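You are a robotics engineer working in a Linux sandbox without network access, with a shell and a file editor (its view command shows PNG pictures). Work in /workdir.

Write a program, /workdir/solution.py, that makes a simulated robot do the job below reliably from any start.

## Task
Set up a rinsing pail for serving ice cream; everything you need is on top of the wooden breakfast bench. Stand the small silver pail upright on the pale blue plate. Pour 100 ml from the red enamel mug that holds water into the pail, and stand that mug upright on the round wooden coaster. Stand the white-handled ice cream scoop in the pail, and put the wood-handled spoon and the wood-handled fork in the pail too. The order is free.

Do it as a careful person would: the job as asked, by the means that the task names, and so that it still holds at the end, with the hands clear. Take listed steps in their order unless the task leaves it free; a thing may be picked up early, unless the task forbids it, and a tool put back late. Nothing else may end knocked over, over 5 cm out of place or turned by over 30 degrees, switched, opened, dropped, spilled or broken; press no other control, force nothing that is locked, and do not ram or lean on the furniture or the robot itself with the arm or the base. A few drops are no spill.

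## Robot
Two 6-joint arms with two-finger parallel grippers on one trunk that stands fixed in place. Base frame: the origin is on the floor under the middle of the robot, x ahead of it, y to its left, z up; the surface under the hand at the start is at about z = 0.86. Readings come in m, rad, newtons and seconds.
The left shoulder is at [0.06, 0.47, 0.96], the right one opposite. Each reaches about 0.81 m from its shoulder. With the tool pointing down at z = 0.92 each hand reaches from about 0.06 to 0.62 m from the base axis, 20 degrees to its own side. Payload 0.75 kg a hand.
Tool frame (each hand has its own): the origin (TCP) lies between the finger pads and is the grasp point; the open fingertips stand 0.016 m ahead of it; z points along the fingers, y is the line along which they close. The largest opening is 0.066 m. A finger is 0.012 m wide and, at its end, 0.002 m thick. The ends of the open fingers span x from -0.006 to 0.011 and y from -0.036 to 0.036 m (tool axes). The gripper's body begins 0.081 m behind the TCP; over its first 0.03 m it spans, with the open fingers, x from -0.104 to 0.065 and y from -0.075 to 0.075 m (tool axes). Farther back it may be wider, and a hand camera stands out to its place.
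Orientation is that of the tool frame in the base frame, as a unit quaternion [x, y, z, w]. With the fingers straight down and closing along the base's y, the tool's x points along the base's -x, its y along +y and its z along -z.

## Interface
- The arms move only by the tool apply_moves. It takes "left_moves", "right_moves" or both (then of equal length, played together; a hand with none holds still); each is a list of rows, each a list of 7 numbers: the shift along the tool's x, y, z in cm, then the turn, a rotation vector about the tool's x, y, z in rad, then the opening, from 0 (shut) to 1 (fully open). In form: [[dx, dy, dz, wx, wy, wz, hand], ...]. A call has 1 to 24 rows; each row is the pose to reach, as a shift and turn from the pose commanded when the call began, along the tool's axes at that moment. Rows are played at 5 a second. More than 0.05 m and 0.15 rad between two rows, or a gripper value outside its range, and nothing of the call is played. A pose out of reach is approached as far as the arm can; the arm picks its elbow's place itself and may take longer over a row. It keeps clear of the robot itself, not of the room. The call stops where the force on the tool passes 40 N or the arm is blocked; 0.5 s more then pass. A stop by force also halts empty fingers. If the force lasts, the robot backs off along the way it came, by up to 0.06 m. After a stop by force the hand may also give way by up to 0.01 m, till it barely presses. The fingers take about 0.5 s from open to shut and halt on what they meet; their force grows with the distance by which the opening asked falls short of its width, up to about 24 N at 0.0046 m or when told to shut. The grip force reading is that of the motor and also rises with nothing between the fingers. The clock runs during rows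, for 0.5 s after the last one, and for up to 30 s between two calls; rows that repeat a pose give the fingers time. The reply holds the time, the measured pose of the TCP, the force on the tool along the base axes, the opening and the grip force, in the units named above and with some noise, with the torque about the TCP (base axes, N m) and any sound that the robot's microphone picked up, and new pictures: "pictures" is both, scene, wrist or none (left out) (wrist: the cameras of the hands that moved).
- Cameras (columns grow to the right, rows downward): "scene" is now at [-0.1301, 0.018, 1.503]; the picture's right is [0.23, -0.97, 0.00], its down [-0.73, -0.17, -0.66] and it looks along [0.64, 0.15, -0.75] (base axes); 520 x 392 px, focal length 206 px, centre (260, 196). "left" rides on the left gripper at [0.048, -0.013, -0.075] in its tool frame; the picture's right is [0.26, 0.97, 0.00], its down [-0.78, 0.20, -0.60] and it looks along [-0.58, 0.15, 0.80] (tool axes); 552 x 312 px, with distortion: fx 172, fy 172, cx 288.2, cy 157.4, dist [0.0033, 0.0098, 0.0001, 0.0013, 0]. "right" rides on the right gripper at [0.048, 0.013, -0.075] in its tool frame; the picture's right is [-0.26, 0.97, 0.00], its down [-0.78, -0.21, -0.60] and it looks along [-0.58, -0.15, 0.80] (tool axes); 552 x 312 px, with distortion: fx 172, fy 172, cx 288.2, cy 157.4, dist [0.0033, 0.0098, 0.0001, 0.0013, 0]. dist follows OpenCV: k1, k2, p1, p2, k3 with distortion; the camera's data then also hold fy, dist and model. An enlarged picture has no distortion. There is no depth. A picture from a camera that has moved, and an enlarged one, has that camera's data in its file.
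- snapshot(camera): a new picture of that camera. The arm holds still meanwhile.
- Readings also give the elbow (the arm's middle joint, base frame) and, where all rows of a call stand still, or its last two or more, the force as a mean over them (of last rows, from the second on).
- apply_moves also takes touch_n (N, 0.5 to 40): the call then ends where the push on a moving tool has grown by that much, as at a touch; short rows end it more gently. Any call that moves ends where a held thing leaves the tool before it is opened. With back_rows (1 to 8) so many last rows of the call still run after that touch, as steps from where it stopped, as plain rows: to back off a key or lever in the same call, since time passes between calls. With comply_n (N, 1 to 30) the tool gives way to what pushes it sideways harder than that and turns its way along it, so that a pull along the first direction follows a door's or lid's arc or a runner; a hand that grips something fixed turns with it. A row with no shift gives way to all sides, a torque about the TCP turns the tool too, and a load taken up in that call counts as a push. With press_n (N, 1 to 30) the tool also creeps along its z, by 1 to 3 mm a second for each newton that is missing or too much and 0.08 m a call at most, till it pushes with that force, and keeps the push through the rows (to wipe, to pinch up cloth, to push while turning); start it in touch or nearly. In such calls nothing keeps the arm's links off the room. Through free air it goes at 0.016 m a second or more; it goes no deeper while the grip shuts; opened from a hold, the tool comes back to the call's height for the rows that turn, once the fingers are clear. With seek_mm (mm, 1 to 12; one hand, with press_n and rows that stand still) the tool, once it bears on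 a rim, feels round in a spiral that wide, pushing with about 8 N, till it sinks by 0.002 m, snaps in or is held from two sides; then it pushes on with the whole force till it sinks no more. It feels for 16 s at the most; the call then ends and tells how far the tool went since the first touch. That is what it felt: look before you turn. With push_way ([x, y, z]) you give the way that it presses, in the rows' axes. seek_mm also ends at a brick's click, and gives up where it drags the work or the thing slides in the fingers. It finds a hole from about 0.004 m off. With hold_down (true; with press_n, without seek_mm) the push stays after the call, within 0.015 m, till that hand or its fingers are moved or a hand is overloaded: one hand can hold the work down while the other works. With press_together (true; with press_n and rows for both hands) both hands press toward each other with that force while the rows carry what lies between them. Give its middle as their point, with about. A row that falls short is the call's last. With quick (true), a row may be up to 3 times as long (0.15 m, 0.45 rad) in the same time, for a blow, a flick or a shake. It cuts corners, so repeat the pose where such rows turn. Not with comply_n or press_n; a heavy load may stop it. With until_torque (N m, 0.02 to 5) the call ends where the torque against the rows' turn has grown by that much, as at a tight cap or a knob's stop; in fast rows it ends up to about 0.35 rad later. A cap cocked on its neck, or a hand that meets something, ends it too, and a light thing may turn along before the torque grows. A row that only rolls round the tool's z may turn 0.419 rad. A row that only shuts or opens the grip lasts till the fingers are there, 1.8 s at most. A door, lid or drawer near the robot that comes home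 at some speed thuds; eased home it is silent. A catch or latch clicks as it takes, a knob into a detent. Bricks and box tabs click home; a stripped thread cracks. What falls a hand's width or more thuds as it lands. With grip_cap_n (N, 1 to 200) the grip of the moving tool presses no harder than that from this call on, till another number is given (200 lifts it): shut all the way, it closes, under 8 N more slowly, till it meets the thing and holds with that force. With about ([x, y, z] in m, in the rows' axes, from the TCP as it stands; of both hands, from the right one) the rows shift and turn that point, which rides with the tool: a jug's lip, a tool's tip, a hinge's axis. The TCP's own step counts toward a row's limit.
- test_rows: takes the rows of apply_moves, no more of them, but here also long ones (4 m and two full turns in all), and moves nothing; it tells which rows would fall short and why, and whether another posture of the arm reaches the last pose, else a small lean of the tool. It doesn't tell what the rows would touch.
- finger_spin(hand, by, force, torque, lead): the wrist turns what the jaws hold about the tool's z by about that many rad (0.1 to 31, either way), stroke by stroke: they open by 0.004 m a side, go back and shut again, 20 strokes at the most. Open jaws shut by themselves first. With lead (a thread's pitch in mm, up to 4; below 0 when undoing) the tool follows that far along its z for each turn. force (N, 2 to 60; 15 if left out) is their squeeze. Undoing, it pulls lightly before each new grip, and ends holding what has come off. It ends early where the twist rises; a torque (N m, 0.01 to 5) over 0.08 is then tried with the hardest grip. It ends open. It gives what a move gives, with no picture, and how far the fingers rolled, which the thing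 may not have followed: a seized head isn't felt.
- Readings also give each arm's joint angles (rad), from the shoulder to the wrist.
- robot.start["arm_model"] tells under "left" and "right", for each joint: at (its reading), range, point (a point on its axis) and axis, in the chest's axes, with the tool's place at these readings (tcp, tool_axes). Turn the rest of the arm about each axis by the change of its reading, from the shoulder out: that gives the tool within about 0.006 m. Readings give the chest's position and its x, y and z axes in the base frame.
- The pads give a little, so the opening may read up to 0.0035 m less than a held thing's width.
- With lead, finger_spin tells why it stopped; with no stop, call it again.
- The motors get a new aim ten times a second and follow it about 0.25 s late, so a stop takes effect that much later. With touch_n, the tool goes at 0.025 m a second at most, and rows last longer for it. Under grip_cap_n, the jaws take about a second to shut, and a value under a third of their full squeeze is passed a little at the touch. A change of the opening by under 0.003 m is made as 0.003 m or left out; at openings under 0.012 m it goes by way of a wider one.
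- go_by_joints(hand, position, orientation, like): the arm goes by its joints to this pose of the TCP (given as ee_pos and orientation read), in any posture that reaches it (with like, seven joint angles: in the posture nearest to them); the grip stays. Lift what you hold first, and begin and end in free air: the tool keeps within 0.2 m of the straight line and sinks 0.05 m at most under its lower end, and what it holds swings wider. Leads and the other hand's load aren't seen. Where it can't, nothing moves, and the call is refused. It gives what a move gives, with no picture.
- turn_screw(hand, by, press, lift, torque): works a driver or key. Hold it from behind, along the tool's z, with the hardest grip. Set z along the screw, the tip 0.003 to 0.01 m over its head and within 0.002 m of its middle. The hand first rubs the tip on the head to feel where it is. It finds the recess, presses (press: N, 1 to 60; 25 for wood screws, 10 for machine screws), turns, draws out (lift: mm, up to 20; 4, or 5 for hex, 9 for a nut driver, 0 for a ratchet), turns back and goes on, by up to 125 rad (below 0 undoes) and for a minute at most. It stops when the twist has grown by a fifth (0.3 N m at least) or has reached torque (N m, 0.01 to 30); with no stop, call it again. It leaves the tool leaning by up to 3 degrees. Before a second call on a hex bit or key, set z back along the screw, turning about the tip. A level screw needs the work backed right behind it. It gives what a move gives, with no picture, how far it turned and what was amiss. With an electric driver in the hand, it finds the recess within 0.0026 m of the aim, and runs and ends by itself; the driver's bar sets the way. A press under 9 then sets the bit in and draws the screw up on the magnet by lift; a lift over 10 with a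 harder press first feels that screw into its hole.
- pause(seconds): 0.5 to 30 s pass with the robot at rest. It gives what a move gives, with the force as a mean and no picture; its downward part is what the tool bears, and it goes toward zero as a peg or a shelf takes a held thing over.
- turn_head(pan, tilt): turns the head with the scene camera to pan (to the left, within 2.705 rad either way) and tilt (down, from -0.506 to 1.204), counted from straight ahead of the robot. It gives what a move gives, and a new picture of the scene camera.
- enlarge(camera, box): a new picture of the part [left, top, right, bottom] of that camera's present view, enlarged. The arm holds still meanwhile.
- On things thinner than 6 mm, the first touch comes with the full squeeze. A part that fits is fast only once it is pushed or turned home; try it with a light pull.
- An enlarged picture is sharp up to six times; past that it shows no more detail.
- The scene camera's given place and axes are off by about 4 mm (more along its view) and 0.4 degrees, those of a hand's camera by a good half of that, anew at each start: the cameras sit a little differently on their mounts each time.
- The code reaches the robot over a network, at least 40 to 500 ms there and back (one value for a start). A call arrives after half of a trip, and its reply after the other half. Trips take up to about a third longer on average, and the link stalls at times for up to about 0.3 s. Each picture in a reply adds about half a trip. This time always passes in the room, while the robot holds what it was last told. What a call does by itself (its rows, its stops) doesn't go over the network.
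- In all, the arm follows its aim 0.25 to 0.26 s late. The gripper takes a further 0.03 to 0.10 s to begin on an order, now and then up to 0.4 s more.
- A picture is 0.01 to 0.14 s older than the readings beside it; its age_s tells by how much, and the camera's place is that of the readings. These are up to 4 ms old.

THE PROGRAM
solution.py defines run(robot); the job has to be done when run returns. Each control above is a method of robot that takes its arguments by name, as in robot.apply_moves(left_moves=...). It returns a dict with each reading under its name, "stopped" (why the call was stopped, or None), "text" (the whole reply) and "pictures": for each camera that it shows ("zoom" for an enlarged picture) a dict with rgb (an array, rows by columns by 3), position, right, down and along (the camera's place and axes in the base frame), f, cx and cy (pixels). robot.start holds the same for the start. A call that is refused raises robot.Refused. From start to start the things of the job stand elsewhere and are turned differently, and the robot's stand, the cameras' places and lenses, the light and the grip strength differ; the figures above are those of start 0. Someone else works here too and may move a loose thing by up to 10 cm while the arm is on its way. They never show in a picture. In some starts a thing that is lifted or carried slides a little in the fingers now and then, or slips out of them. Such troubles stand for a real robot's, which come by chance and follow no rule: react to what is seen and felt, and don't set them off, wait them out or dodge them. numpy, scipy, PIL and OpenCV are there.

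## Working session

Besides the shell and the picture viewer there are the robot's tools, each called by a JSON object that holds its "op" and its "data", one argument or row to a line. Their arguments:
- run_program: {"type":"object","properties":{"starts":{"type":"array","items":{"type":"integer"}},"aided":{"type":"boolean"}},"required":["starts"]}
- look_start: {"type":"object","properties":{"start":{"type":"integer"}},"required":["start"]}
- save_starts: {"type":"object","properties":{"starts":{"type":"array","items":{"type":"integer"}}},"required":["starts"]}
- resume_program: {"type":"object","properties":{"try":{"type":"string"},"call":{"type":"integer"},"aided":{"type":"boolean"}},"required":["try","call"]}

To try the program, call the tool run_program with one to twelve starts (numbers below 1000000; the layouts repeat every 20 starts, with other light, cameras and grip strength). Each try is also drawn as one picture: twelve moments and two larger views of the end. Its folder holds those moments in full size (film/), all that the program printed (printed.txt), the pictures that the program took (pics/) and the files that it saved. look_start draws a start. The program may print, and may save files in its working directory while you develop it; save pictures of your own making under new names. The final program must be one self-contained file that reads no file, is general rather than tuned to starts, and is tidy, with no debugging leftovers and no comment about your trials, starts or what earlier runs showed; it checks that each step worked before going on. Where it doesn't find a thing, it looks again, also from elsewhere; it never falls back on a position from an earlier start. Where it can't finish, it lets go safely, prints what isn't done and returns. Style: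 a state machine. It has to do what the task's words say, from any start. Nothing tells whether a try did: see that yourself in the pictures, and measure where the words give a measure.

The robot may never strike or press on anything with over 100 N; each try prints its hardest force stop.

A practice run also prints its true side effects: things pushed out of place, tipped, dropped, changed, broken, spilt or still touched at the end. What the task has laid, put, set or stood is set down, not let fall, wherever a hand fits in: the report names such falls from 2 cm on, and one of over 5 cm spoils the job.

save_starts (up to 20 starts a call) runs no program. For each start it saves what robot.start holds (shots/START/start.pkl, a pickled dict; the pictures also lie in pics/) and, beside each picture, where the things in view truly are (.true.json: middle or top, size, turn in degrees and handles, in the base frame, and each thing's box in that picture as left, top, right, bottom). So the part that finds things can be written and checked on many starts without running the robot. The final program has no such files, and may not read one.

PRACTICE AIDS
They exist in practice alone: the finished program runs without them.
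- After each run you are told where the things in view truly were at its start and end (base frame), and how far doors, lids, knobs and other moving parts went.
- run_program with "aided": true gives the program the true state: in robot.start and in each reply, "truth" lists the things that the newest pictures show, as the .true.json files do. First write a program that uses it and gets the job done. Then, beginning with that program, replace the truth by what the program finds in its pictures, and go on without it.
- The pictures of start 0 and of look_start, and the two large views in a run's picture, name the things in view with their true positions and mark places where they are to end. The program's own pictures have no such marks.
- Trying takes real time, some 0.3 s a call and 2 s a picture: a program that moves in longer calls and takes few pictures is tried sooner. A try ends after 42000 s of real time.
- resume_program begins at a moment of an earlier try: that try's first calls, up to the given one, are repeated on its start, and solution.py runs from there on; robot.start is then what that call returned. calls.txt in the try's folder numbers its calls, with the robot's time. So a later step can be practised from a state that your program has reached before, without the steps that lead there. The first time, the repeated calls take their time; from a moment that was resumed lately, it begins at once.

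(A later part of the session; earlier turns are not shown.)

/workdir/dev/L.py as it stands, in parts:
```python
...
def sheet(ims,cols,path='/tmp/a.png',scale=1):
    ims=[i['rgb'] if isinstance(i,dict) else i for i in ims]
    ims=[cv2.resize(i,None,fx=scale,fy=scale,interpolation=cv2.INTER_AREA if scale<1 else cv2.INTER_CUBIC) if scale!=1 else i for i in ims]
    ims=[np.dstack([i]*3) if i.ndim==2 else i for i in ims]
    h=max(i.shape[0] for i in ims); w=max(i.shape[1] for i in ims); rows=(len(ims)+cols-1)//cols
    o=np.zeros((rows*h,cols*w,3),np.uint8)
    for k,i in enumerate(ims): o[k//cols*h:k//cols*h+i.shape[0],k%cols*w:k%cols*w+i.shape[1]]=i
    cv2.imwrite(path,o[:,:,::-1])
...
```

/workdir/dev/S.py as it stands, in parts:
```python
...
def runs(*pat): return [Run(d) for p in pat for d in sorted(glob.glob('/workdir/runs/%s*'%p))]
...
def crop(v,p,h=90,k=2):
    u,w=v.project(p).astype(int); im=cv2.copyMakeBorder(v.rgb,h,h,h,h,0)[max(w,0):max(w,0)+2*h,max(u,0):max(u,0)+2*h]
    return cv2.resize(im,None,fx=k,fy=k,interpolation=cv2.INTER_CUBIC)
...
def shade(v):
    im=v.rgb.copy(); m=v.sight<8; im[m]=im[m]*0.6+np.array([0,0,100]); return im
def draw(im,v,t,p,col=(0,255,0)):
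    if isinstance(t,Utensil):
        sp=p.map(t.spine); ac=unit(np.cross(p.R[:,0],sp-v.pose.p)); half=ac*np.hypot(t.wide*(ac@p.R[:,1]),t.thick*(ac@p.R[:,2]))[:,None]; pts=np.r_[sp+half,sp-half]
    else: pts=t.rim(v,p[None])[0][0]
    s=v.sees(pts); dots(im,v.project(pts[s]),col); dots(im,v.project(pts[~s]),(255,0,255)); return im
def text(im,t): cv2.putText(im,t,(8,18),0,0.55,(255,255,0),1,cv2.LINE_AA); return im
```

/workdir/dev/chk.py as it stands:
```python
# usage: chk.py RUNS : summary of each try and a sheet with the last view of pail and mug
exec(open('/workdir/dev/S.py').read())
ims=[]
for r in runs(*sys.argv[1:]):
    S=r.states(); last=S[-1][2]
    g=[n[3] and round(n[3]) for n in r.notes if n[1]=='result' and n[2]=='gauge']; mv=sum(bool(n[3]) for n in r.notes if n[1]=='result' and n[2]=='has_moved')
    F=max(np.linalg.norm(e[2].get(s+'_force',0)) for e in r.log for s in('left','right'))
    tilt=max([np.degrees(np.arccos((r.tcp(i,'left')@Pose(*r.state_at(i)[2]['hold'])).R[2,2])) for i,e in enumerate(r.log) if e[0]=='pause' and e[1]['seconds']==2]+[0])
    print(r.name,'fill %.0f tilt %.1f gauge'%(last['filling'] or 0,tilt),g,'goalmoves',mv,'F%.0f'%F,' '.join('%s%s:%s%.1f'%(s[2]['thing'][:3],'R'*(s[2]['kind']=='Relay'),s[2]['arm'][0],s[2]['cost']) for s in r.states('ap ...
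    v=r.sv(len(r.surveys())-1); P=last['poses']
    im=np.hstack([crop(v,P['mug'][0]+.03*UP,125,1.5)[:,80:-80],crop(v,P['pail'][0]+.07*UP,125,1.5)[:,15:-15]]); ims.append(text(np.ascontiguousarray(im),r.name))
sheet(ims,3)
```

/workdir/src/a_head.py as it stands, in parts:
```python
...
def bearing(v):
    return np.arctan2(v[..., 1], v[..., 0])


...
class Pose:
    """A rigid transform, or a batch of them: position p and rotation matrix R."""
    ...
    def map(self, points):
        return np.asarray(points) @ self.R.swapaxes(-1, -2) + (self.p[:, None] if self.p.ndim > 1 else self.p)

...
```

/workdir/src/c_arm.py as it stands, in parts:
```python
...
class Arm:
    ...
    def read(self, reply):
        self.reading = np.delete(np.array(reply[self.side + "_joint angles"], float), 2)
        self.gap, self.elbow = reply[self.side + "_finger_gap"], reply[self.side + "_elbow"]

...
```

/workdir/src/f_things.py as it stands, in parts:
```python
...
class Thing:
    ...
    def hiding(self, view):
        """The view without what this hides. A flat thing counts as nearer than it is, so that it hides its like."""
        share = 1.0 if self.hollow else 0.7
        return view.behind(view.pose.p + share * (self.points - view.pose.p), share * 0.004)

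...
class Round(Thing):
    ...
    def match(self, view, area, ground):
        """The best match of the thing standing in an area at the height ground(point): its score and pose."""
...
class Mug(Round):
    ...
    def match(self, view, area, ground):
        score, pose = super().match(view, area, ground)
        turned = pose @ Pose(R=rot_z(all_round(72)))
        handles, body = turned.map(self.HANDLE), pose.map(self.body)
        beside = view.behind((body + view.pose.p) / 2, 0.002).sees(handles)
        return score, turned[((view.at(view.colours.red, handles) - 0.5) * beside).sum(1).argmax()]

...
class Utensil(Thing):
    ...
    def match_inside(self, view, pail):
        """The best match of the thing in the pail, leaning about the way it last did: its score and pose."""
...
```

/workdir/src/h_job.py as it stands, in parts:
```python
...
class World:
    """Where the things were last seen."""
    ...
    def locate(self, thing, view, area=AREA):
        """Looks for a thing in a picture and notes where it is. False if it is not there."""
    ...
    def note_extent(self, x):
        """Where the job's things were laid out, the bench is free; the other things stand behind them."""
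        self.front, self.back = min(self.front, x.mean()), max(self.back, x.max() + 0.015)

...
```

{"op": "run_program", "data": {
  "starts": [1100,1101,1102,1103,1104,1105,1106,1107],
  "aided": true
}}

```text
start 1100: the program ran to its end; ended at 487 s after 251 calls; force stops 0; side effects: none; picture: runs/029_start1100/film.png
truly, at the start (base frame, m): ice pail middle [0.43, -0.03, 0.91], turned 90.0 degrees; dessert plate middle [0.39, 0.15, 0.866], turned 90.0 degrees; enamel camping mug middle [0.422, 0.351, 0.897], turned 81.0 degrees; birch coaster middle [0.424, 0.48, 0.864], turned 97.0 degrees; ice cream scoop middle [0.29, 0.451, 0.873], turned -113.0 degrees; wood-handled spoon middle [0.294, -0.073, 0.864], turned 62.0 degrees; wood-handled fork middle [0.33, -0.209, 0.864], turned 77.0 degrees; enamel water jug middle [0.573, -0.43, 0.945], turned -150.0 degrees; halved orange middle [0.558, 0.205, 0.892], turned 170.0 degrees; halved orange middle [0.558, 0.295, 0.892], turned -150.0 degrees; stoneware mug middle [0.561, 0.025, 0.905], turned -120.0 degrees; batter jug middle [0.583, -0.668, 0.92], turned -110.0 degrees; small cutting board middle [0.6, 0.25, 0.867], turned 90.0 degrees; walnut middle [0.538, 0.432, 0.881], turned 130.0 degrees; ground coffee jar middle [0.57, -0.23, 0.903], turned -90.0 degrees; walnut middle [0.568, 0.416, 0.881], turned -20.0 degrees
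truly, at the end (base frame, m): ice pail middle [0.392, 0.147, 0.923], turned 117.0 degrees; dessert plate middle [0.39, 0.15, 0.866], turned 90.0 degrees; enamel camping mug middle [0.434, 0.469, 0.906], turned -49.0 degrees; birch coaster middle [0.424, 0.48, 0.864], turned 97.0 degrees; ice cream scoop middle [0.414, 0.162, 0.948], turned -117.0 degrees; wood-handled spoon middle [0.371, 0.133, 0.939], turned 27.0 degrees; wood-handled fork middle [0.388, 0.125, 0.944], turned 0.0 degrees
truly, parts that move: breakfast bench third top drawer slides from 0 (shut) to 710 (open) mm: 0 at the start, 0 to 0 on the way, 0 at the end; coffee mill crank turns from 0 (shut) to 360 (open) degrees: 0 at the start, 0 to 0 on the way, 0 at the end
The rinsing pail is set up.
verify: fill 139.9 left 43.9 score 0.94 POURED 96.0

start 1101: the program ran to its end; ended at 630 s after 318 calls; force stops 0; side effects: none; picture: runs/029_start1101/film.png
truly, at the start (base frame, m): ice pail middle [0.43, -0.03, 0.91], turned 90.0 degrees; dessert plate middle [0.39, 0.15, 0.866], turned 90.0 degrees; enamel camping mug middle [0.432, 0.324, 0.897], turned 81.0 degrees; birch coaster middle [0.406, 0.467, 0.864], turned 92.0 degrees; ice cream scoop middle [0.277, 0.41, 0.873], turned 85.0 degrees; wood-handled spoon middle [0.305, -0.223, 0.864], turned -106.0 degrees; wood-handled fork middle [0.336, -0.095, 0.864], turned 90.0 degrees; enamel water jug middle [0.573, -0.43, 0.945], turned -150.0 degrees; halved orange middle [0.558, 0.205, 0.892], turned 170.0 degrees; halved orange middle [0.558, 0.295, 0.892], turned -150.0 degrees; batter jug middle [0.583, -0.668, 0.92], turned -110.0 degrees; stoneware mug middle [0.561, 0.025, 0.905], turned -120.0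 degrees; small cutting board middle [0.6, 0.25, 0.867], turned 90.0 degrees; ground coffee jar middle [0.57, -0.23, 0.903], turned -90.0 degrees
truly, at the end (base frame, m): ice pail middle [0.39, 0.146, 0.923], turned 118.0 degrees; dessert plate middle [0.39, 0.15, 0.866], turned 90.0 degrees; enamel camping mug middle [0.388, 0.459, 0.906], turned -162.0 degrees; birch coaster middle [0.406, 0.467, 0.864], turned 92.0 degrees; ice cream scoop middle [0.392, 0.164, 0.947], turned -99.0 degrees; wood-handled spoon middle [0.392, 0.135, 0.943], turned 116.0 degrees; wood-handled fork middle [0.376, 0.119, 0.949], turned 41.0 degrees
truly, parts that move: breakfast bench third top drawer slides from 0 (shut) to 710 (open) mm: 0 at the start, 0 to 0 on the way, 0 at the end; coffee mill crank turns from 0 (shut) to 360 (open) degrees: 0 at the start, 0 to 0 on the way, 0 at the end; coffee brewer switch turns from 0 (shut) to 50 (open) degrees: -0 at the start, -0 to -0 on the way, -0 at the end
Setback in approach: the fork has been moved
Setback in approach: the fork has been moved
Not done: the fork is not in the pail; the fork cannot be seen.
verify: fill 145.9 left 51.2 score 0.94 POURED 94.7

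start 1102: the program ran to its end; ended at 457 s after 247 calls; force stops 0; side effects: none; picture: runs/029_start1102/film.png
truly, at the start (base frame, m): ice pail middle [0.43, 0.02, 0.91], turned 90.0 degrees; dessert plate middle [0.39, 0.2, 0.866], turned 90.0 degrees; enamel camping mug middle [0.4, 0.394, 0.897], turned 102.0 degrees; birch coaster middle [0.368, 0.621, 0.864], turned 27.0 degrees; ice cream scoop middle [0.271, 0.45, 0.873], turned 95.0 degrees; wood-handled spoon middle [0.322, -0.143, 0.864], turned 83.0 degrees; wood-handled fork middle [0.336, -0.045, 0.864], turned 90.0 degrees; enamel water jug middle [0.573, -0.38, 0.945], turned -150.0 degrees; batter jug middle [0.583, -0.618, 0.92], turned -110.0 degrees; halved orange middle [0.558, 0.345, 0.892], turned -150.0 degrees; halved orange middle [0.558, 0.255, 0.892], turned 170.0 degrees; walnut middle [0.538, 0.482, 0.881], turned 130.0 degrees; walnut middle [0.568, 0.466, 0.881], turned -20.0 degrees
truly, at the end (base frame, m): ice pail middle [0.383, 0.193, 0.923], turned 69.0 degrees; dessert plate middle [0.39, 0.2, 0.866], turned 90.0 degrees; enamel camping mug middle [0.363, 0.64, 0.906], turned 106.0 degrees; birch coaster middle [0.368, 0.621, 0.864], turned 27.0 degrees; ice cream scoop middle [0.405, 0.211, 0.949], turned -105.0 degrees; wood-handled spoon middle [0.362, 0.193, 0.938], turned 159.0 degrees; wood-handled fork middle [0.367, 0.162, 0.953], turned 83.0 degrees
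truly, parts that move: breakfast bench third top drawer slides from 0 (shut) to 710 (open) mm: 0 at the start, 0 to 0 on the way, 0 at the end; coffee mill crank turns from 0 (shut) to 360 (open) degrees: 0 at the start, 0 to 0 on the way, 0 at the end; waffle iron lid turns from 0 (shut) to 100 (open) degrees: -0 at the start, -0 to -0 on the way, -0 at the end
The rinsing pail is set up.
verify: fill 137.2 left 38.1 score 0.89 POURED 99.1

start 1103: the program ran to its end; ended at 483 s after 245 calls; force stops 0; side effects: none; picture: runs/029_start1103/film.png
truly, at the start (base frame, m): ice pail middle [0.43, -0.08, 0.91], turned 90.0 degrees; dessert plate middle [0.39, 0.1, 0.866], turned 90.0 degrees; enamel camping mug middle [0.43, 0.298, 0.897], turned 90.0 degrees; birch coaster middle [0.434, 0.498, 0.864], turned -70.0 degrees; ice cream scoop middle [0.298, 0.314, 0.873], turned 108.0 degrees; wood-handled spoon middle [0.301, -0.308, 0.864], turned 154.0 degrees; wood-handled fork middle [0.336, -0.145, 0.864], turned 90.0 degrees; halved orange middle [0.558, 0.155, 0.892], turned 170.0 degrees; halved orange middle [0.558, 0.245, 0.892], turned -150.0 degrees; stoneware mug middle [0.561, -0.025, 0.905], turned -120.0 degrees; coffee bean jar middle [0.57, -0.15, 0.903], turned -90.0 degrees; walnut middle [0.538, 0.382, 0.881], turned 130.0 degrees; small cutting board middle [0.6, 0.2, 0.867], turned 90.0 degrees; walnut middle [0.568, 0.366, 0.881], turned -20.0 degrees; halved orange middle [0.643, 0.155, 0.892], turned 90.0 degrees; halved orange middle [0.643, 0.245, 0.892], turned 130.0 degrees
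truly, at the end (base frame, m): ice pail middle [0.391, 0.099, 0.923], turned 122.0 degrees; dessert plate middle [0.39, 0.1, 0.866], turned 90.0 degrees; enamel camping mug middle [0.433, 0.515, 0.906], turned 90.0 degrees; birch coaster middle [0.434, 0.498, 0.864], turned -70.0 degrees; ice cream scoop middle [0.417, 0.118, 0.951], turned -103.0 degrees; wood-handled spoon middle [0.361, 0.102, 0.947], turned 157.0 degrees; wood-handled fork middle [0.406, 0.085, 0.943], turned 51.0 degrees
truly, parts that move: breakfast bench third top drawer slides from 0 (shut) to 710 (open) mm: 0 at the start, 0 to 0 on the way, 0 at the end; coffee mill crank turns from 0 (shut) to 360 (open) degrees: 0 at the start, 0 to 0 on the way, 0 at the end
The rinsing pail is set up.
verify: fill 147.1 left 50.6 score 0.87 POURED 96.5

start 1104: the program ran to its end; ended at 467 s after 240 calls; force stops 0; side effects: none; picture: runs/029_start1104/film.png
truly, at the start (base frame, m): ice pail middle [0.38, 0.02, 0.91], turned 90.0 degrees; dessert plate middle [0.34, 0.2, 0.866], turned 90.0 degrees; enamel camping mug middle [0.368, 0.408, 0.897], turned -64.0 degrees; birch coaster middle [0.361, 0.622, 0.864], turned 75.0 degrees; ice cream scoop middle [0.255, 0.466, 0.873], turned -86.0 degrees; wood-handled spoon middle [0.218, 0.002, 0.864], turned 2.0 degrees; wood-handled fork middle [0.271, -0.147, 0.864], turned -82.0 degrees; enamel water jug middle [0.523, -0.38, 0.945], turned -150.0 degrees; batter jug middle [0.533, -0.618, 0.92], turned -110.0 degrees; halved orange middle [0.508, 0.345, 0.892], turned -150.0 degrees; walnut middle [0.488, 0.482, 0.881], turned 130.0 degrees; walnut middle [0.518, 0.466, 0.881], turned -20.0 degrees; halved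 orange middle [0.508, 0.255, 0.892], turned 170.0 degrees; walnut middle [0.516, 0.501, 0.881], turned 80.0 degrees; walnut middle [0.549, 0.483, 0.881], turned -170.0 degrees; nut dish middle [0.535, 0.51, 0.872], turned 90.0 degrees
truly, at the end (base frame, m): ice pail middle [0.344, 0.199, 0.923], turned 80.0 degrees; dessert plate middle [0.34, 0.2, 0.866], turned 90.0 degrees; enamel camping mug middle [0.365, 0.609, 0.906], turned -75.0 degrees; birch coaster middle [0.361, 0.622, 0.864], turned 75.0 degrees; ice cream scoop middle [0.368, 0.214, 0.948], turned -121.0 degrees; wood-handled spoon middle [0.329, 0.191, 0.937], turned 179.0 degrees; wood-handled fork middle [0.343, 0.176, 0.942], turned -171.0 degrees
truly, parts that move: breakfast bench third top drawer slides from 0 (shut) to 710 (open) mm: 0 at the start, 0 to 0 on the way, 0 at the end; coffee brewer switch turns from 0 (shut) to 50 (open) degrees: -0 at the start, -0 to -0 on the way, -0 at the end; waffle iron lid turns from 0 (shut) to 100 (open) degrees: -0 at the start, -0 to -0 on the way, -0 at the end
The rinsing pail is set up.
verify: fill 138.7 left 40.2 score 0.89 POURED 98.5

start 1105: the program ran to its end; ended at 495 s after 269 calls; force stops 0; side effects: none; picture: runs/029_start1105/film.png
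truly, at the start (base frame, m): ice pail middle [0.43, -0.03, 0.91], turned 90.0 degrees; dessert plate middle [0.39, 0.15, 0.866], turned 90.0 degrees; enamel camping mug middle [0.446, 0.354, 0.897], turned 88.0 degrees; birch coaster middle [0.42, 0.568, 0.864], turned -40.0 degrees; ice cream scoop middle [0.287, 0.386, 0.873], turned 88.0 degrees; wood-handled spoon middle [0.287, -0.254, 0.864], turned 45.0 degrees; wood-handled fork middle [0.345, -0.147, 0.864], turned -86.0 degrees; enamel water jug middle [0.573, -0.43, 0.945], turned -150.0 degrees; halved orange middle [0.558, 0.205, 0.892], turned 170.0 degrees; batter jug middle [0.583, -0.668, 0.92], turned -110.0 degrees; halved orange middle [0.558, 0.295, 0.892], turned -150.0 degrees; ground coffee jar middle [0.57, -0.23, 0.903], turned -90.0 degrees
truly, at the end (base frame, m): ice pail middle [0.394, 0.146, 0.923], turned 101.0 degrees; dessert plate middle [0.39, 0.15, 0.866], turned 90.0 degrees; enamel camping mug middle [0.407, 0.565, 0.906], turned -164.0 degrees; birch coaster middle [0.42, 0.568, 0.864], turned -40.0 degrees; ice cream scoop middle [0.412, 0.165, 0.95], turned -95.0 degrees; wood-handled spoon middle [0.38, 0.126, 0.939], turned 50.0 degrees; wood-handled fork middle [0.401, 0.125, 0.942], turned -156.0 degrees
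truly, parts that move: waffle iron switch turns from 0 (shut) to 50 (open) degrees: -0 at the start, -0 to -0 on the way, -0 at the end; breakfast bench third top drawer slides from 0 (shut) to 710 (open) mm: 0 at the start, 0 to 0 on the way, 0 at the end
Setback in approach: the pail has been moved
The rinsing pail is set up.
verify: fill 144.1 left 49.3 score 0.86 POURED 94.8

start 1106: the program ran to its end; ended at 927 s after 478 calls; force stops 0; side effects: walnut was pushed out of place; picture: runs/029_start1106/film.png
truly, at the start (base frame, m): ice pail middle [0.38, -0.03, 0.91], turned 90.0 degrees; dessert plate middle [0.34, 0.15, 0.866], turned 90.0 degrees; enamel camping mug middle [0.38, 0.348, 0.897], turned 90.0 degrees; birch coaster middle [0.366, 0.56, 0.864], turned 135.0 degrees; ice cream scoop middle [0.226, 0.415, 0.873], turned 77.0 degrees; wood-handled spoon middle [0.244, -0.21, 0.864], turned -71.0 degrees; wood-handled fork middle [0.286, -0.095, 0.864], turned 90.0 degrees; enamel water jug middle [0.523, -0.43, 0.945], turned -150.0 degrees; halved orange middle [0.508, 0.205, 0.892], turned 170.0 degrees; halved orange middle [0.508, 0.295, 0.892], turned -150.0 degrees; batter jug middle [0.533, -0.668, 0.92], turned -110.0 degrees; stoneware mug middle [0.511, 0.025, 0.905], turned -120.0 degrees; small cutting board middle [0.55, 0.25, 0.867], turned 90.0 degrees; walnut middle [0.488, 0.432, 0.881], turned 130.0 degrees; ground coffee jar middle [0.52, -0.23, 0.903], turned -90.0 degrees; halved orange middle [0.593, 0.205, 0.892], turned 90.0 degrees
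truly, at the end (base frame, m): ice pail middle [0.334, 0.147, 0.923], turned 66.0 degrees; dessert plate middle [0.34, 0.15, 0.866], turned 90.0 degrees; enamel camping mug middle [0.347, 0.551, 0.906], turned -145.0 degrees; birch coaster middle [0.366, 0.56, 0.864], turned 135.0 degrees; ice cream scoop middle [0.344, 0.164, 0.948], turned -100.0 degrees; wood-handled spoon middle [0.319, 0.133, 0.938], turned -167.0 degrees; wood-handled fork middle [0.332, 0.123, 0.944], turned 22.0 degrees
truly, parts that move: coffee mill crank turns from 0 (shut) to 360 (open) degrees: 0 at the start, 0 to 0 on the way, 0 at the end; breakfast bench third top drawer slides from 0 (shut) to 710 (open) mm: 0 at the start, 0 to 0 on the way, 0 at the end; waffle iron lid turns from 0 (shut) to 100 (open) degrees: -0 at the start, -0 to -0 on the way, -0 at the end; coffee brewer switch turns from 0 (shut) to 50 (open) degrees: -0 at the start, -0 to -0 on the way, -0 at the end
Setback in approach: the spoon has been moved
Setback in approach: the spoon has been moved
Setback in take: the fingers have missed the spoon
Setback in take: the fingers have missed the spoon
Setback in take: the fingers have missed the fork
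Setback in take: the fingers have missed the fork
Not done: the fork is not in the pail; the spoon is not in the pail; the fork cannot be seen; the spoon cannot be seen.
verify: fill 147.3 left 54.7 score 0.93 POURED 92.6

start 1107: the program ran to its end; ended at 543 s after 277 calls; force stops 0; side effects: none; picture: runs/029_start1107/film.png
truly, at the start (base frame, m): ice pail middle [0.38, -0.03, 0.91], turned 90.0 degrees; dessert plate middle [0.34, 0.15, 0.866], turned 90.0 degrees; enamel camping mug middle [0.379, 0.352, 0.897], turned -65.0 degrees; birch coaster middle [0.315, 0.54, 0.864], turned 115.0 degrees; ice cream scoop middle [0.26, 0.36, 0.873], turned 90.0 degrees; wood-handled spoon middle [0.236, -0.215, 0.864], turned -139.0 degrees; wood-handled fork middle [0.286, -0.095, 0.864], turned 90.0 degrees; enamel water jug middle [0.523, -0.43, 0.945], turned -150.0 degrees; halved orange middle [0.508, 0.205, 0.892], turned 170.0 degrees; halved orange middle [0.508, 0.295, 0.892], turned -150.0 degrees; batter jug middle [0.533, -0.668, 0.92], turned -110.0 degrees; small cutting board middle [0.55, 0.25, 0.867], turned 90.0 degrees; walnut middle [0.488, 0.432, 0.881], turned 130.0 degrees; stoneware mug middle [0.511, 0.025, 0.905], turned -120.0 degrees; walnut middle [0.518, 0.416, 0.881], turned -20.0 degrees; ground coffee jar middle [0.52, -0.23, 0.903], turned -90.0 degrees
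truly, at the end (base frame, m): ice pail middle [0.342, 0.151, 0.923], turned 124.0 degrees; dessert plate middle [0.34, 0.15, 0.866], turned 90.0 degrees; enamel camping mug middle [0.313, 0.517, 0.906], turned -91.0 degrees; birch coaster middle [0.315, 0.54, 0.864], turned 115.0 degrees; ice cream scoop middle [0.368, 0.169, 0.95], turned -105.0 degrees; wood-handled spoon middle [0.334, 0.133, 0.941], turned 97.0 degrees; wood-handled fork middle [0.356, 0.129, 0.95], turned 95.0 degrees
truly, parts that move: breakfast bench third top drawer slides from 0 (shut) to 710 (open) mm: 0 at the start, 0 to 0 on the way, 0 at the end; coffee mill crank turns from 0 (shut) to 360 (open) degrees: 0 at the start, 0 to 0 on the way, 0 at the end; waffle iron switch turns from 0 (shut) to 50 (open) degrees: -0 at the start, -0 to -0 on the way, -0 at the end
The rinsing pail is set up.
verify: fill 136.0 left 15.3 score 0.76 POURED 120.7
```

```bash
cd /workdir && python3 - <<'E'
exec(open('/workdir/dev/S.py').read())
for r in runs('029_start1101','029_start1106'):
    print(r.name)
    for i,n,d in r.states():
        if n in('choose','search','approach','finish'):
            print(i,n,d['thing'],d['kind'],d['arm'],d['missing'],' '.join('%s %s %s'%(k,(Pose(*d['poses'][k]).map([0.09,0,0])).round(3),'in' if d['poses'][k][1][2,0]<-.3 else '%d'%np.degrees(bearing(d['poses'][k][1][:,0]))) for k in('scoop','fork','spoon')))
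E
python3 dev/chk.py 029
```

```text
029_start1101
47 choose None NoneType None [] scoop [0.29  0.4   0.872] 84 fork [ 0.346 -0.103  0.864] 178 spoon [ 0.313 -0.231  0.864] -16
47 approach pail Errand left [] scoop [0.29  0.4   0.872] 84 fork [ 0.346 -0.103  0.864] 178 spoon [ 0.313 -0.231  0.864] -16
83 choose None NoneType None [] scoop [0.29  0.4   0.872] 84 fork [ 0.346 -0.104  0.864] 176 spoon [ 0.313 -0.231  0.864] -16
84 approach mug Errand left [] scoop [0.29  0.4   0.872] 84 fork [ 0.346 -0.104  0.864] 176 spoon [ 0.313 -0.231  0.864] -16
131 choose None NoneType None [] scoop [0.289 0.4   0.872] 84 fork [ 0.346 -0.103  0.864] 177 spoon [ 0.313 -0.231  0.864] -16
131 approach scoop Insertion left [] scoop [0.289 0.4   0.872] 84 fork [ 0.346 -0.103  0.864] 177 spoon [ 0.313 -0.231  0.864] -16
161 choose None NoneType None [] scoop [0.407 0.162 0.945] in fork [ 0.346 -0.103  0.864] 176 spoon [ 0.313 -0.231  0.864] -16
161 approach fork Insertion right [] scoop [0.407 0.162 0.945] in fork [ 0.346 -0.103  0.864] 176 spoon [ 0.313 -0.231  0.864] -16
199 choose None NoneType None [] scoop [0.401 0.16  0.947] in fork [0.394 0.11  0.942] in spoon [ 0.313 -0.231  0.864] -16
199 approach spoon Insertion right [] scoop [0.401 0.16  0.947] in fork [0.394 0.11  0.942] in spoon [ 0.313 -0.231  0.864] -16
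236 choose None NoneType None [] scoop [0.401 0.161 0.947] in fork [0.523 0.249 0.864] -84 spoon [0.387 0.111 0.945] in
236 approach fork Insertion left [] scoop [0.401 0.161 0.947] in fork [0.523 0.249 0.864] -84 spoon [0.387 0.111 0.945] in
254 choose None NoneType None [] scoop [0.401 0.161 0.946] in fork [0.521 0.247 0.864] -86 spoon [0.387 0.109 0.947] in
254 approach fork Insertion left [] scoop [0.401 0.161 0.946] in fork [0.521 0.247 0.864] -86 spoon [0.387 0.109 0.947] in
276 search None NoneType None ['fork'] scoop [0.402 0.161 0.946] in fork [0.521 0.247 0.864] -86 spoon [0.388 0.11  0.946] in
312 choose None NoneType None ['fork'] scoop [0.401 0.162 0.943] in fork [0.521 0.247 0.864] -86 spoon [0.386 0.126 0.925] in
312 finish None NoneType None ['fork'] scoop [0.401 0.162 0.943] in fork [0.521 0.247 0.864] -86 spoon [0.386 0.126 0.925] in
029_start1106
47 choose None NoneType None [] scoop [0.226 0.409 0.872] 76 fork [ 0.288 -0.099  0.864] 178 spoon [ 0.244 -0.213  0.864] 16
47 approach pail Errand left [] scoop [0.226 0.409 0.872] 76 fork [ 0.288 -0.099  0.864] 178 spoon [ 0.244 -0.213  0.864] 16
83 choose None NoneType None [] scoop [0.226 0.41  0.872] 77 fork [ 0.286 -0.103  0.864] 174 spoon [ 0.243 -0.213  0.864] 16
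84 approach mug Errand left [] scoop [0.226 0.41  0.872] 77 fork [ 0.286 -0.103  0.864] 174 spoon [ 0.243 -0.213  0.864] 16
132 choose None NoneType None [] scoop [0.226 0.41  0.872] 76 fork [ 0.286 -0.102  0.864] 175 spoon [ 0.244 -0.213  0.864] 17
132 approach scoop Insertion left [] scoop [0.226 0.41  0.872] 76 fork [ 0.286 -0.102  0.864] 175 spoon [ 0.244 -0.213  0.864] 17
162 choose None NoneType None [] scoop [0.345 0.164 0.947] in fork [ 0.286 -0.102  0.864] 175 spoon [ 0.244 -0.213  0.864] 16
162 approach fork Insertion right [] scoop [0.345 0.164 0.947] in fork [ 0.286 -0.102  0.864] 175 spoon [ 0.244 -0.213  0.864] 16
201 choose None NoneType None [] scoop [0.348 0.167 0.947] in fork [0.33  0.115 0.943] in spoon [ 0.243 -0.213  0.864] 16
201 approach spoon Insertion right [] scoop [0.348 0.167 0.947] in fork [0.33  0.115 0.943] in spoon [ 0.243 -0.213  0.864] 16
242 choose None NoneType None [] scoop [0.349 0.167 0.947] in fork [0.355 0.1   0.945] in spoon [0.459 0.256 0.864] -87
242 approach spoon Insertion left [] scoop [0.349 0.167 0.947] in fork [0.355 0.1   0.945] in spoon [0.459 0.256 0.864] -87
260 choose None NoneType None [] scoop [0.35  0.168 0.945] in fork [0.339 0.117 0.941] in spoon [0.464 0.26  0.864] -80
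260 approach spoon Insertion left [] scoop [0.35  0.168 0.945] in fork [0.339 0.117 0.941] in spoon [0.464 0.26  0.864] -80
278 choose None NoneType None [] scoop [0.349 0.167 0.947] in fork [0.343 0.118 0.937] in spoon [0.46  0.259 0.864] -85
278 approach spoon Insertion left [] scoop [0.349 0.167 0.947] in fork [0.343 0.118 0.937] in spoon [0.46  0.259 0.864] -85
308 search None NoneType None ['spoon'] scoop [0.346 0.167 0.949] in fork [0.338 0.116 0.942] in spoon [0.46  0.259 0.864] -85
321 choose None NoneType None [] scoop [0.346 0.167 0.949] in fork [0.338 0.116 0.942] in spoon [0.389 0.529 0.873] 86
321 approach spoon Insertion left [] scoop [0.346 0.167 0.949] in fork [0.338 0.116 0.942] in spoon [0.389 0.529 0.873] 86
355 search None NoneType None ['spoon'] scoop [0.347 0.166 0.948] in fork [0.34  0.116 0.941] in spoon [0.389 0.529 0.873] 86
361 choose None NoneType None [] scoop [0.347 0.166 0.948] in fork [0.454 0.403 0.864] -90 spoon [0.39  0.529 0.873] 86
361 approach fork Insertion left [] scoop [0.347 0.166 0.948] in fork [0.454 0.403 0.864] -90 spoon [0.39  0.529 0.873] 86
390 search None NoneType None ['fork', 'spoon'] scoop [0.343 0.163 0.948] in fork [0.454 0.403 0.864] -90 spoon [0.39  0.529 0.873] 86
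402 choose None NoneType None [] scoop [0.343 0.163 0.948] in fork [0.452 0.403 0.864] -90 spoon [0.39  0.529 0.873] 86
402 approach fork Insertion left [] scoop [0.343 0.163 0.948] in fork [0.452 0.403 0.864] -90 spoon [0.39  0.529 0.873] 86
432 search None NoneType None ['fork', 'spoon'] scoop [0.342 0.163 0.949] in fork [0.452 0.403 0.864] -90 spoon [0.39  0.529 0.873] 86
472 choose None NoneType None ['fork', 'spoon'] scoop [0.334 0.164 0.952] in fork [0.452 0.403 0.864] -90 spoon [0.39  0.529 0.873] 86
472 finish None NoneType None ['fork', 'spoon'] scoop [0.334 0.164 0.952] in fork [0.452 0.403 0.864] -90 spoon [0.39  0.529 0.873] 86
029_start1100 fill 140 tilt 70.0 gauge [46] goalmoves 0 F23 pai:l1.8 mug:l1.5 sco:l2.5 for:r3.5 spo:r3.1
029_start1101 fill 146 tilt 68.0 gauge [60] goalmoves 0 F28 pai:l1.8 mug:l1.5 sco:l2.2 for:r3.2 spo:r4.5 for:l5.7 for:l5.8
029_start1102 fill 137 tilt 71.4 gauge [36] goalmoves 0 F26 pai:l1.8 mug:l1.5 sco:l2.3 for:r3.4 spo:r4.2
029_start1103 fill 147 tilt 67.8 gauge [62] goalmoves 0 F27 pai:r1.9 mug:l1.5 sco:l2.4 for:r2.1 spo:r3.1
029_start1104 fill 139 tilt 70.4 gauge [35] goalmoves 0 F27 pai:l1.8 mug:l1.5 sco:l2.3 for:r3.2 spo:r4.4
029_start1105 fill 144 tilt 68.7 gauge [63] goalmoves 0 F24 pai:l1.8 pai:l1.8 mug:l1.5 sco:l2.3 for:r3.1 spo:r3.1
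029_start1106 fill 147 tilt 67.4 gauge [64] goalmoves 0 F23 pai:l1.8 mug:l1.5 sco:l2.2 for:r3.2 spo:r4.6 spo:l4.0 spo:l4.9 spo:l4.4 spo:l3.8 for:l4.1 for:l4.5
029_start1107 fill 136 tilt 71.7 gauge [27] goalmoves 0 F23 pai:l1.8 mug:l1.5 mug:l1.5 sco:l2.5 for:r2.5 spo:r2.7
```

View /tmp/a.png

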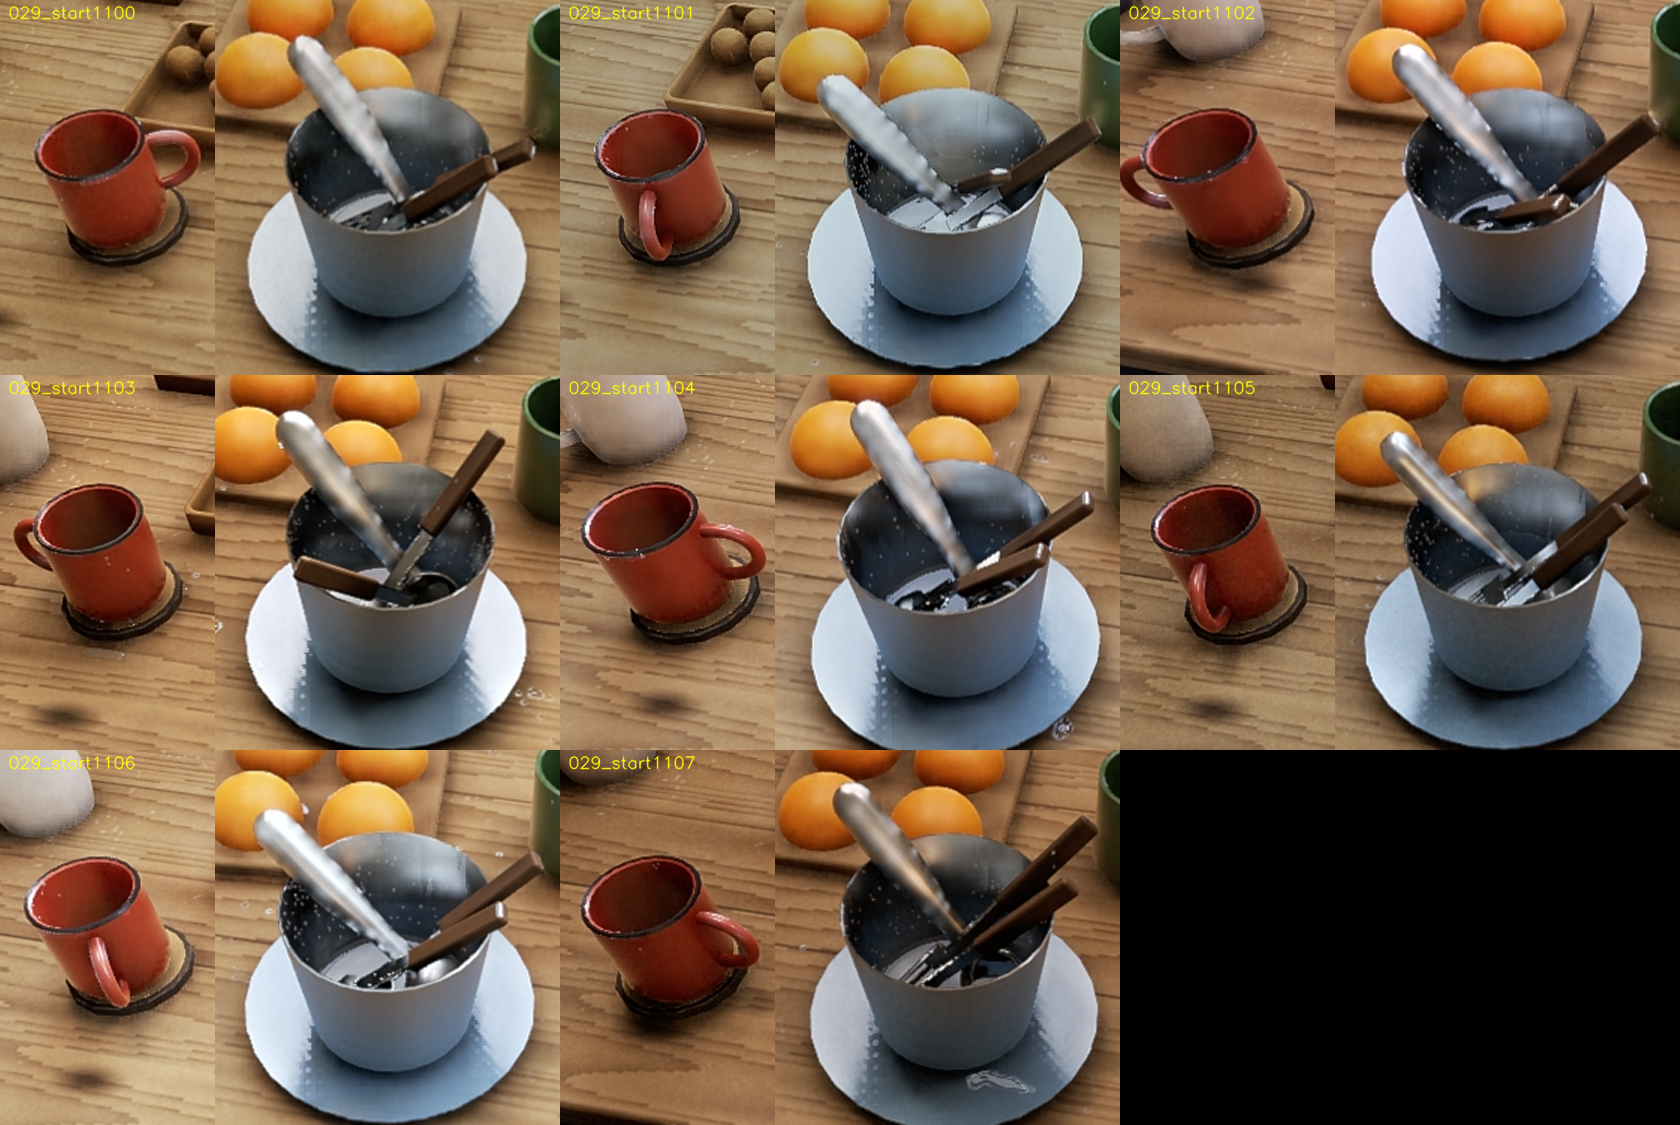

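```bash
cd /workdir && cat dev/pl3.py | head -20; cat > dev/ev10.py <<'E'
exec(open('/workdir/dev/S.py').read())
def world_from(r,d):
    w=World(); first_=[s for s in r.states('choose')][0][2]
    for t in w.things:
        if t.name in first_['poses']: w.note_extent(Pose(*first_['poses'][t.name]).map(t.cloud)[:,0])
        if t.name in d['poses']: t.pose=Pose(*d['poses'][t.name])
    return w
def hidden(w,thing,view):
    for other in [w.plate]+w.vessels+w.utensils:
        if other.pose and other is not thing: view=other.hiding(view)
    return view
E
python3 - <<'E'
exec(open('/workdir/dev/ev10.py').read())
ims=[]
for name,call in (('029_start1101',236),('029_start1106',242)):
    r=runs(name)[0]
    st=[s for s in r.states('inspect') if s[0]<call][-1]
    w=world_from(r,st[2]); k=[j for j,s in enumerate(r.surveys()) if s[0]>st[0]][0]
    v=r.sv(k); print(name,'back',w.back,st[0],r.surveys()[k])
    for t in sorted(w.things,key=lambda t:t.inside):
        if t.inside:
            h=hidden(w,t,v); s,p=t.match_inside(h,w.pail)
            old=t.pose
            if s>.22: t.pose=p; h=t.hiding(h)
            t.pose=old
            s2,p2=t.match(h,(0.12,min(.64,w.back+.02),-.6,.8),w.ground)
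            print(t.name,'in %.2f lying %.2f'%(s,s2),p2.p,np.degrees(bearing(-old.R[:,0])),np.degrees(bearing(-p.R[:,0])))
            im=shade(h); draw(im,h,t,p,(0,255,255)); draw(im,h,t,p2)
            c=copy.copy(v); c.rgb=im; ims.append(text(crop(c,w.pail.top,130,2),'%s %.2f %.2f'%(t.name,s,s2)))
        w.locate(t,v)
sheet(ims,3)
E
```

```text
# replans from logged worlds
import sys; _a=sys.argv[1:]; sys.argv=sys.argv[:1]
exec(open('/workdir/dev/pl1.py').read())
def world_at(r,s):
    w=World(); w.eye=np.array([-.13,.018,1.5]); s0=r.states('approach')[0][2]
    for x in(s0,s):
        for t in w.things:
            t.pose=Pose(*x['poses'][t.name])
            if x is s0: w.note_extent(t.points[:,0])
    return w
029_start1101 back 0.5165046759201894 232 [233, 234, 235, 236]
scoop in 0.65 lying 0.20 [0.4215 0.2425 0.8855] 78.31562311054456 78.51508308760141
fork in 0.43 lying 0.19 [0.2553 0.186  0.877 ] -72.2029297359007 -70.83915538825711
spoon in 0.12 lying 0.18 [0.2581 0.1805 0.877 ] -138.38499257681048 -114.19388733545726
029_start1106 back 0.45742466979953245 238 [239, 240, 241, 242]
scoop in 0.67 lying 0.20 [0.3825 0.2522 0.8855] 84.09758717461395 82.47968563392679
fork in 0.32 lying 0.46 [0.4528 0.3485 0.864 ] -70.70419658728895 -76.17448552096401
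spoon in 0.48 lying 0.38 [0.5872 0.2539 0.864 ] -86.6150074231896 -104.42672326475048
```

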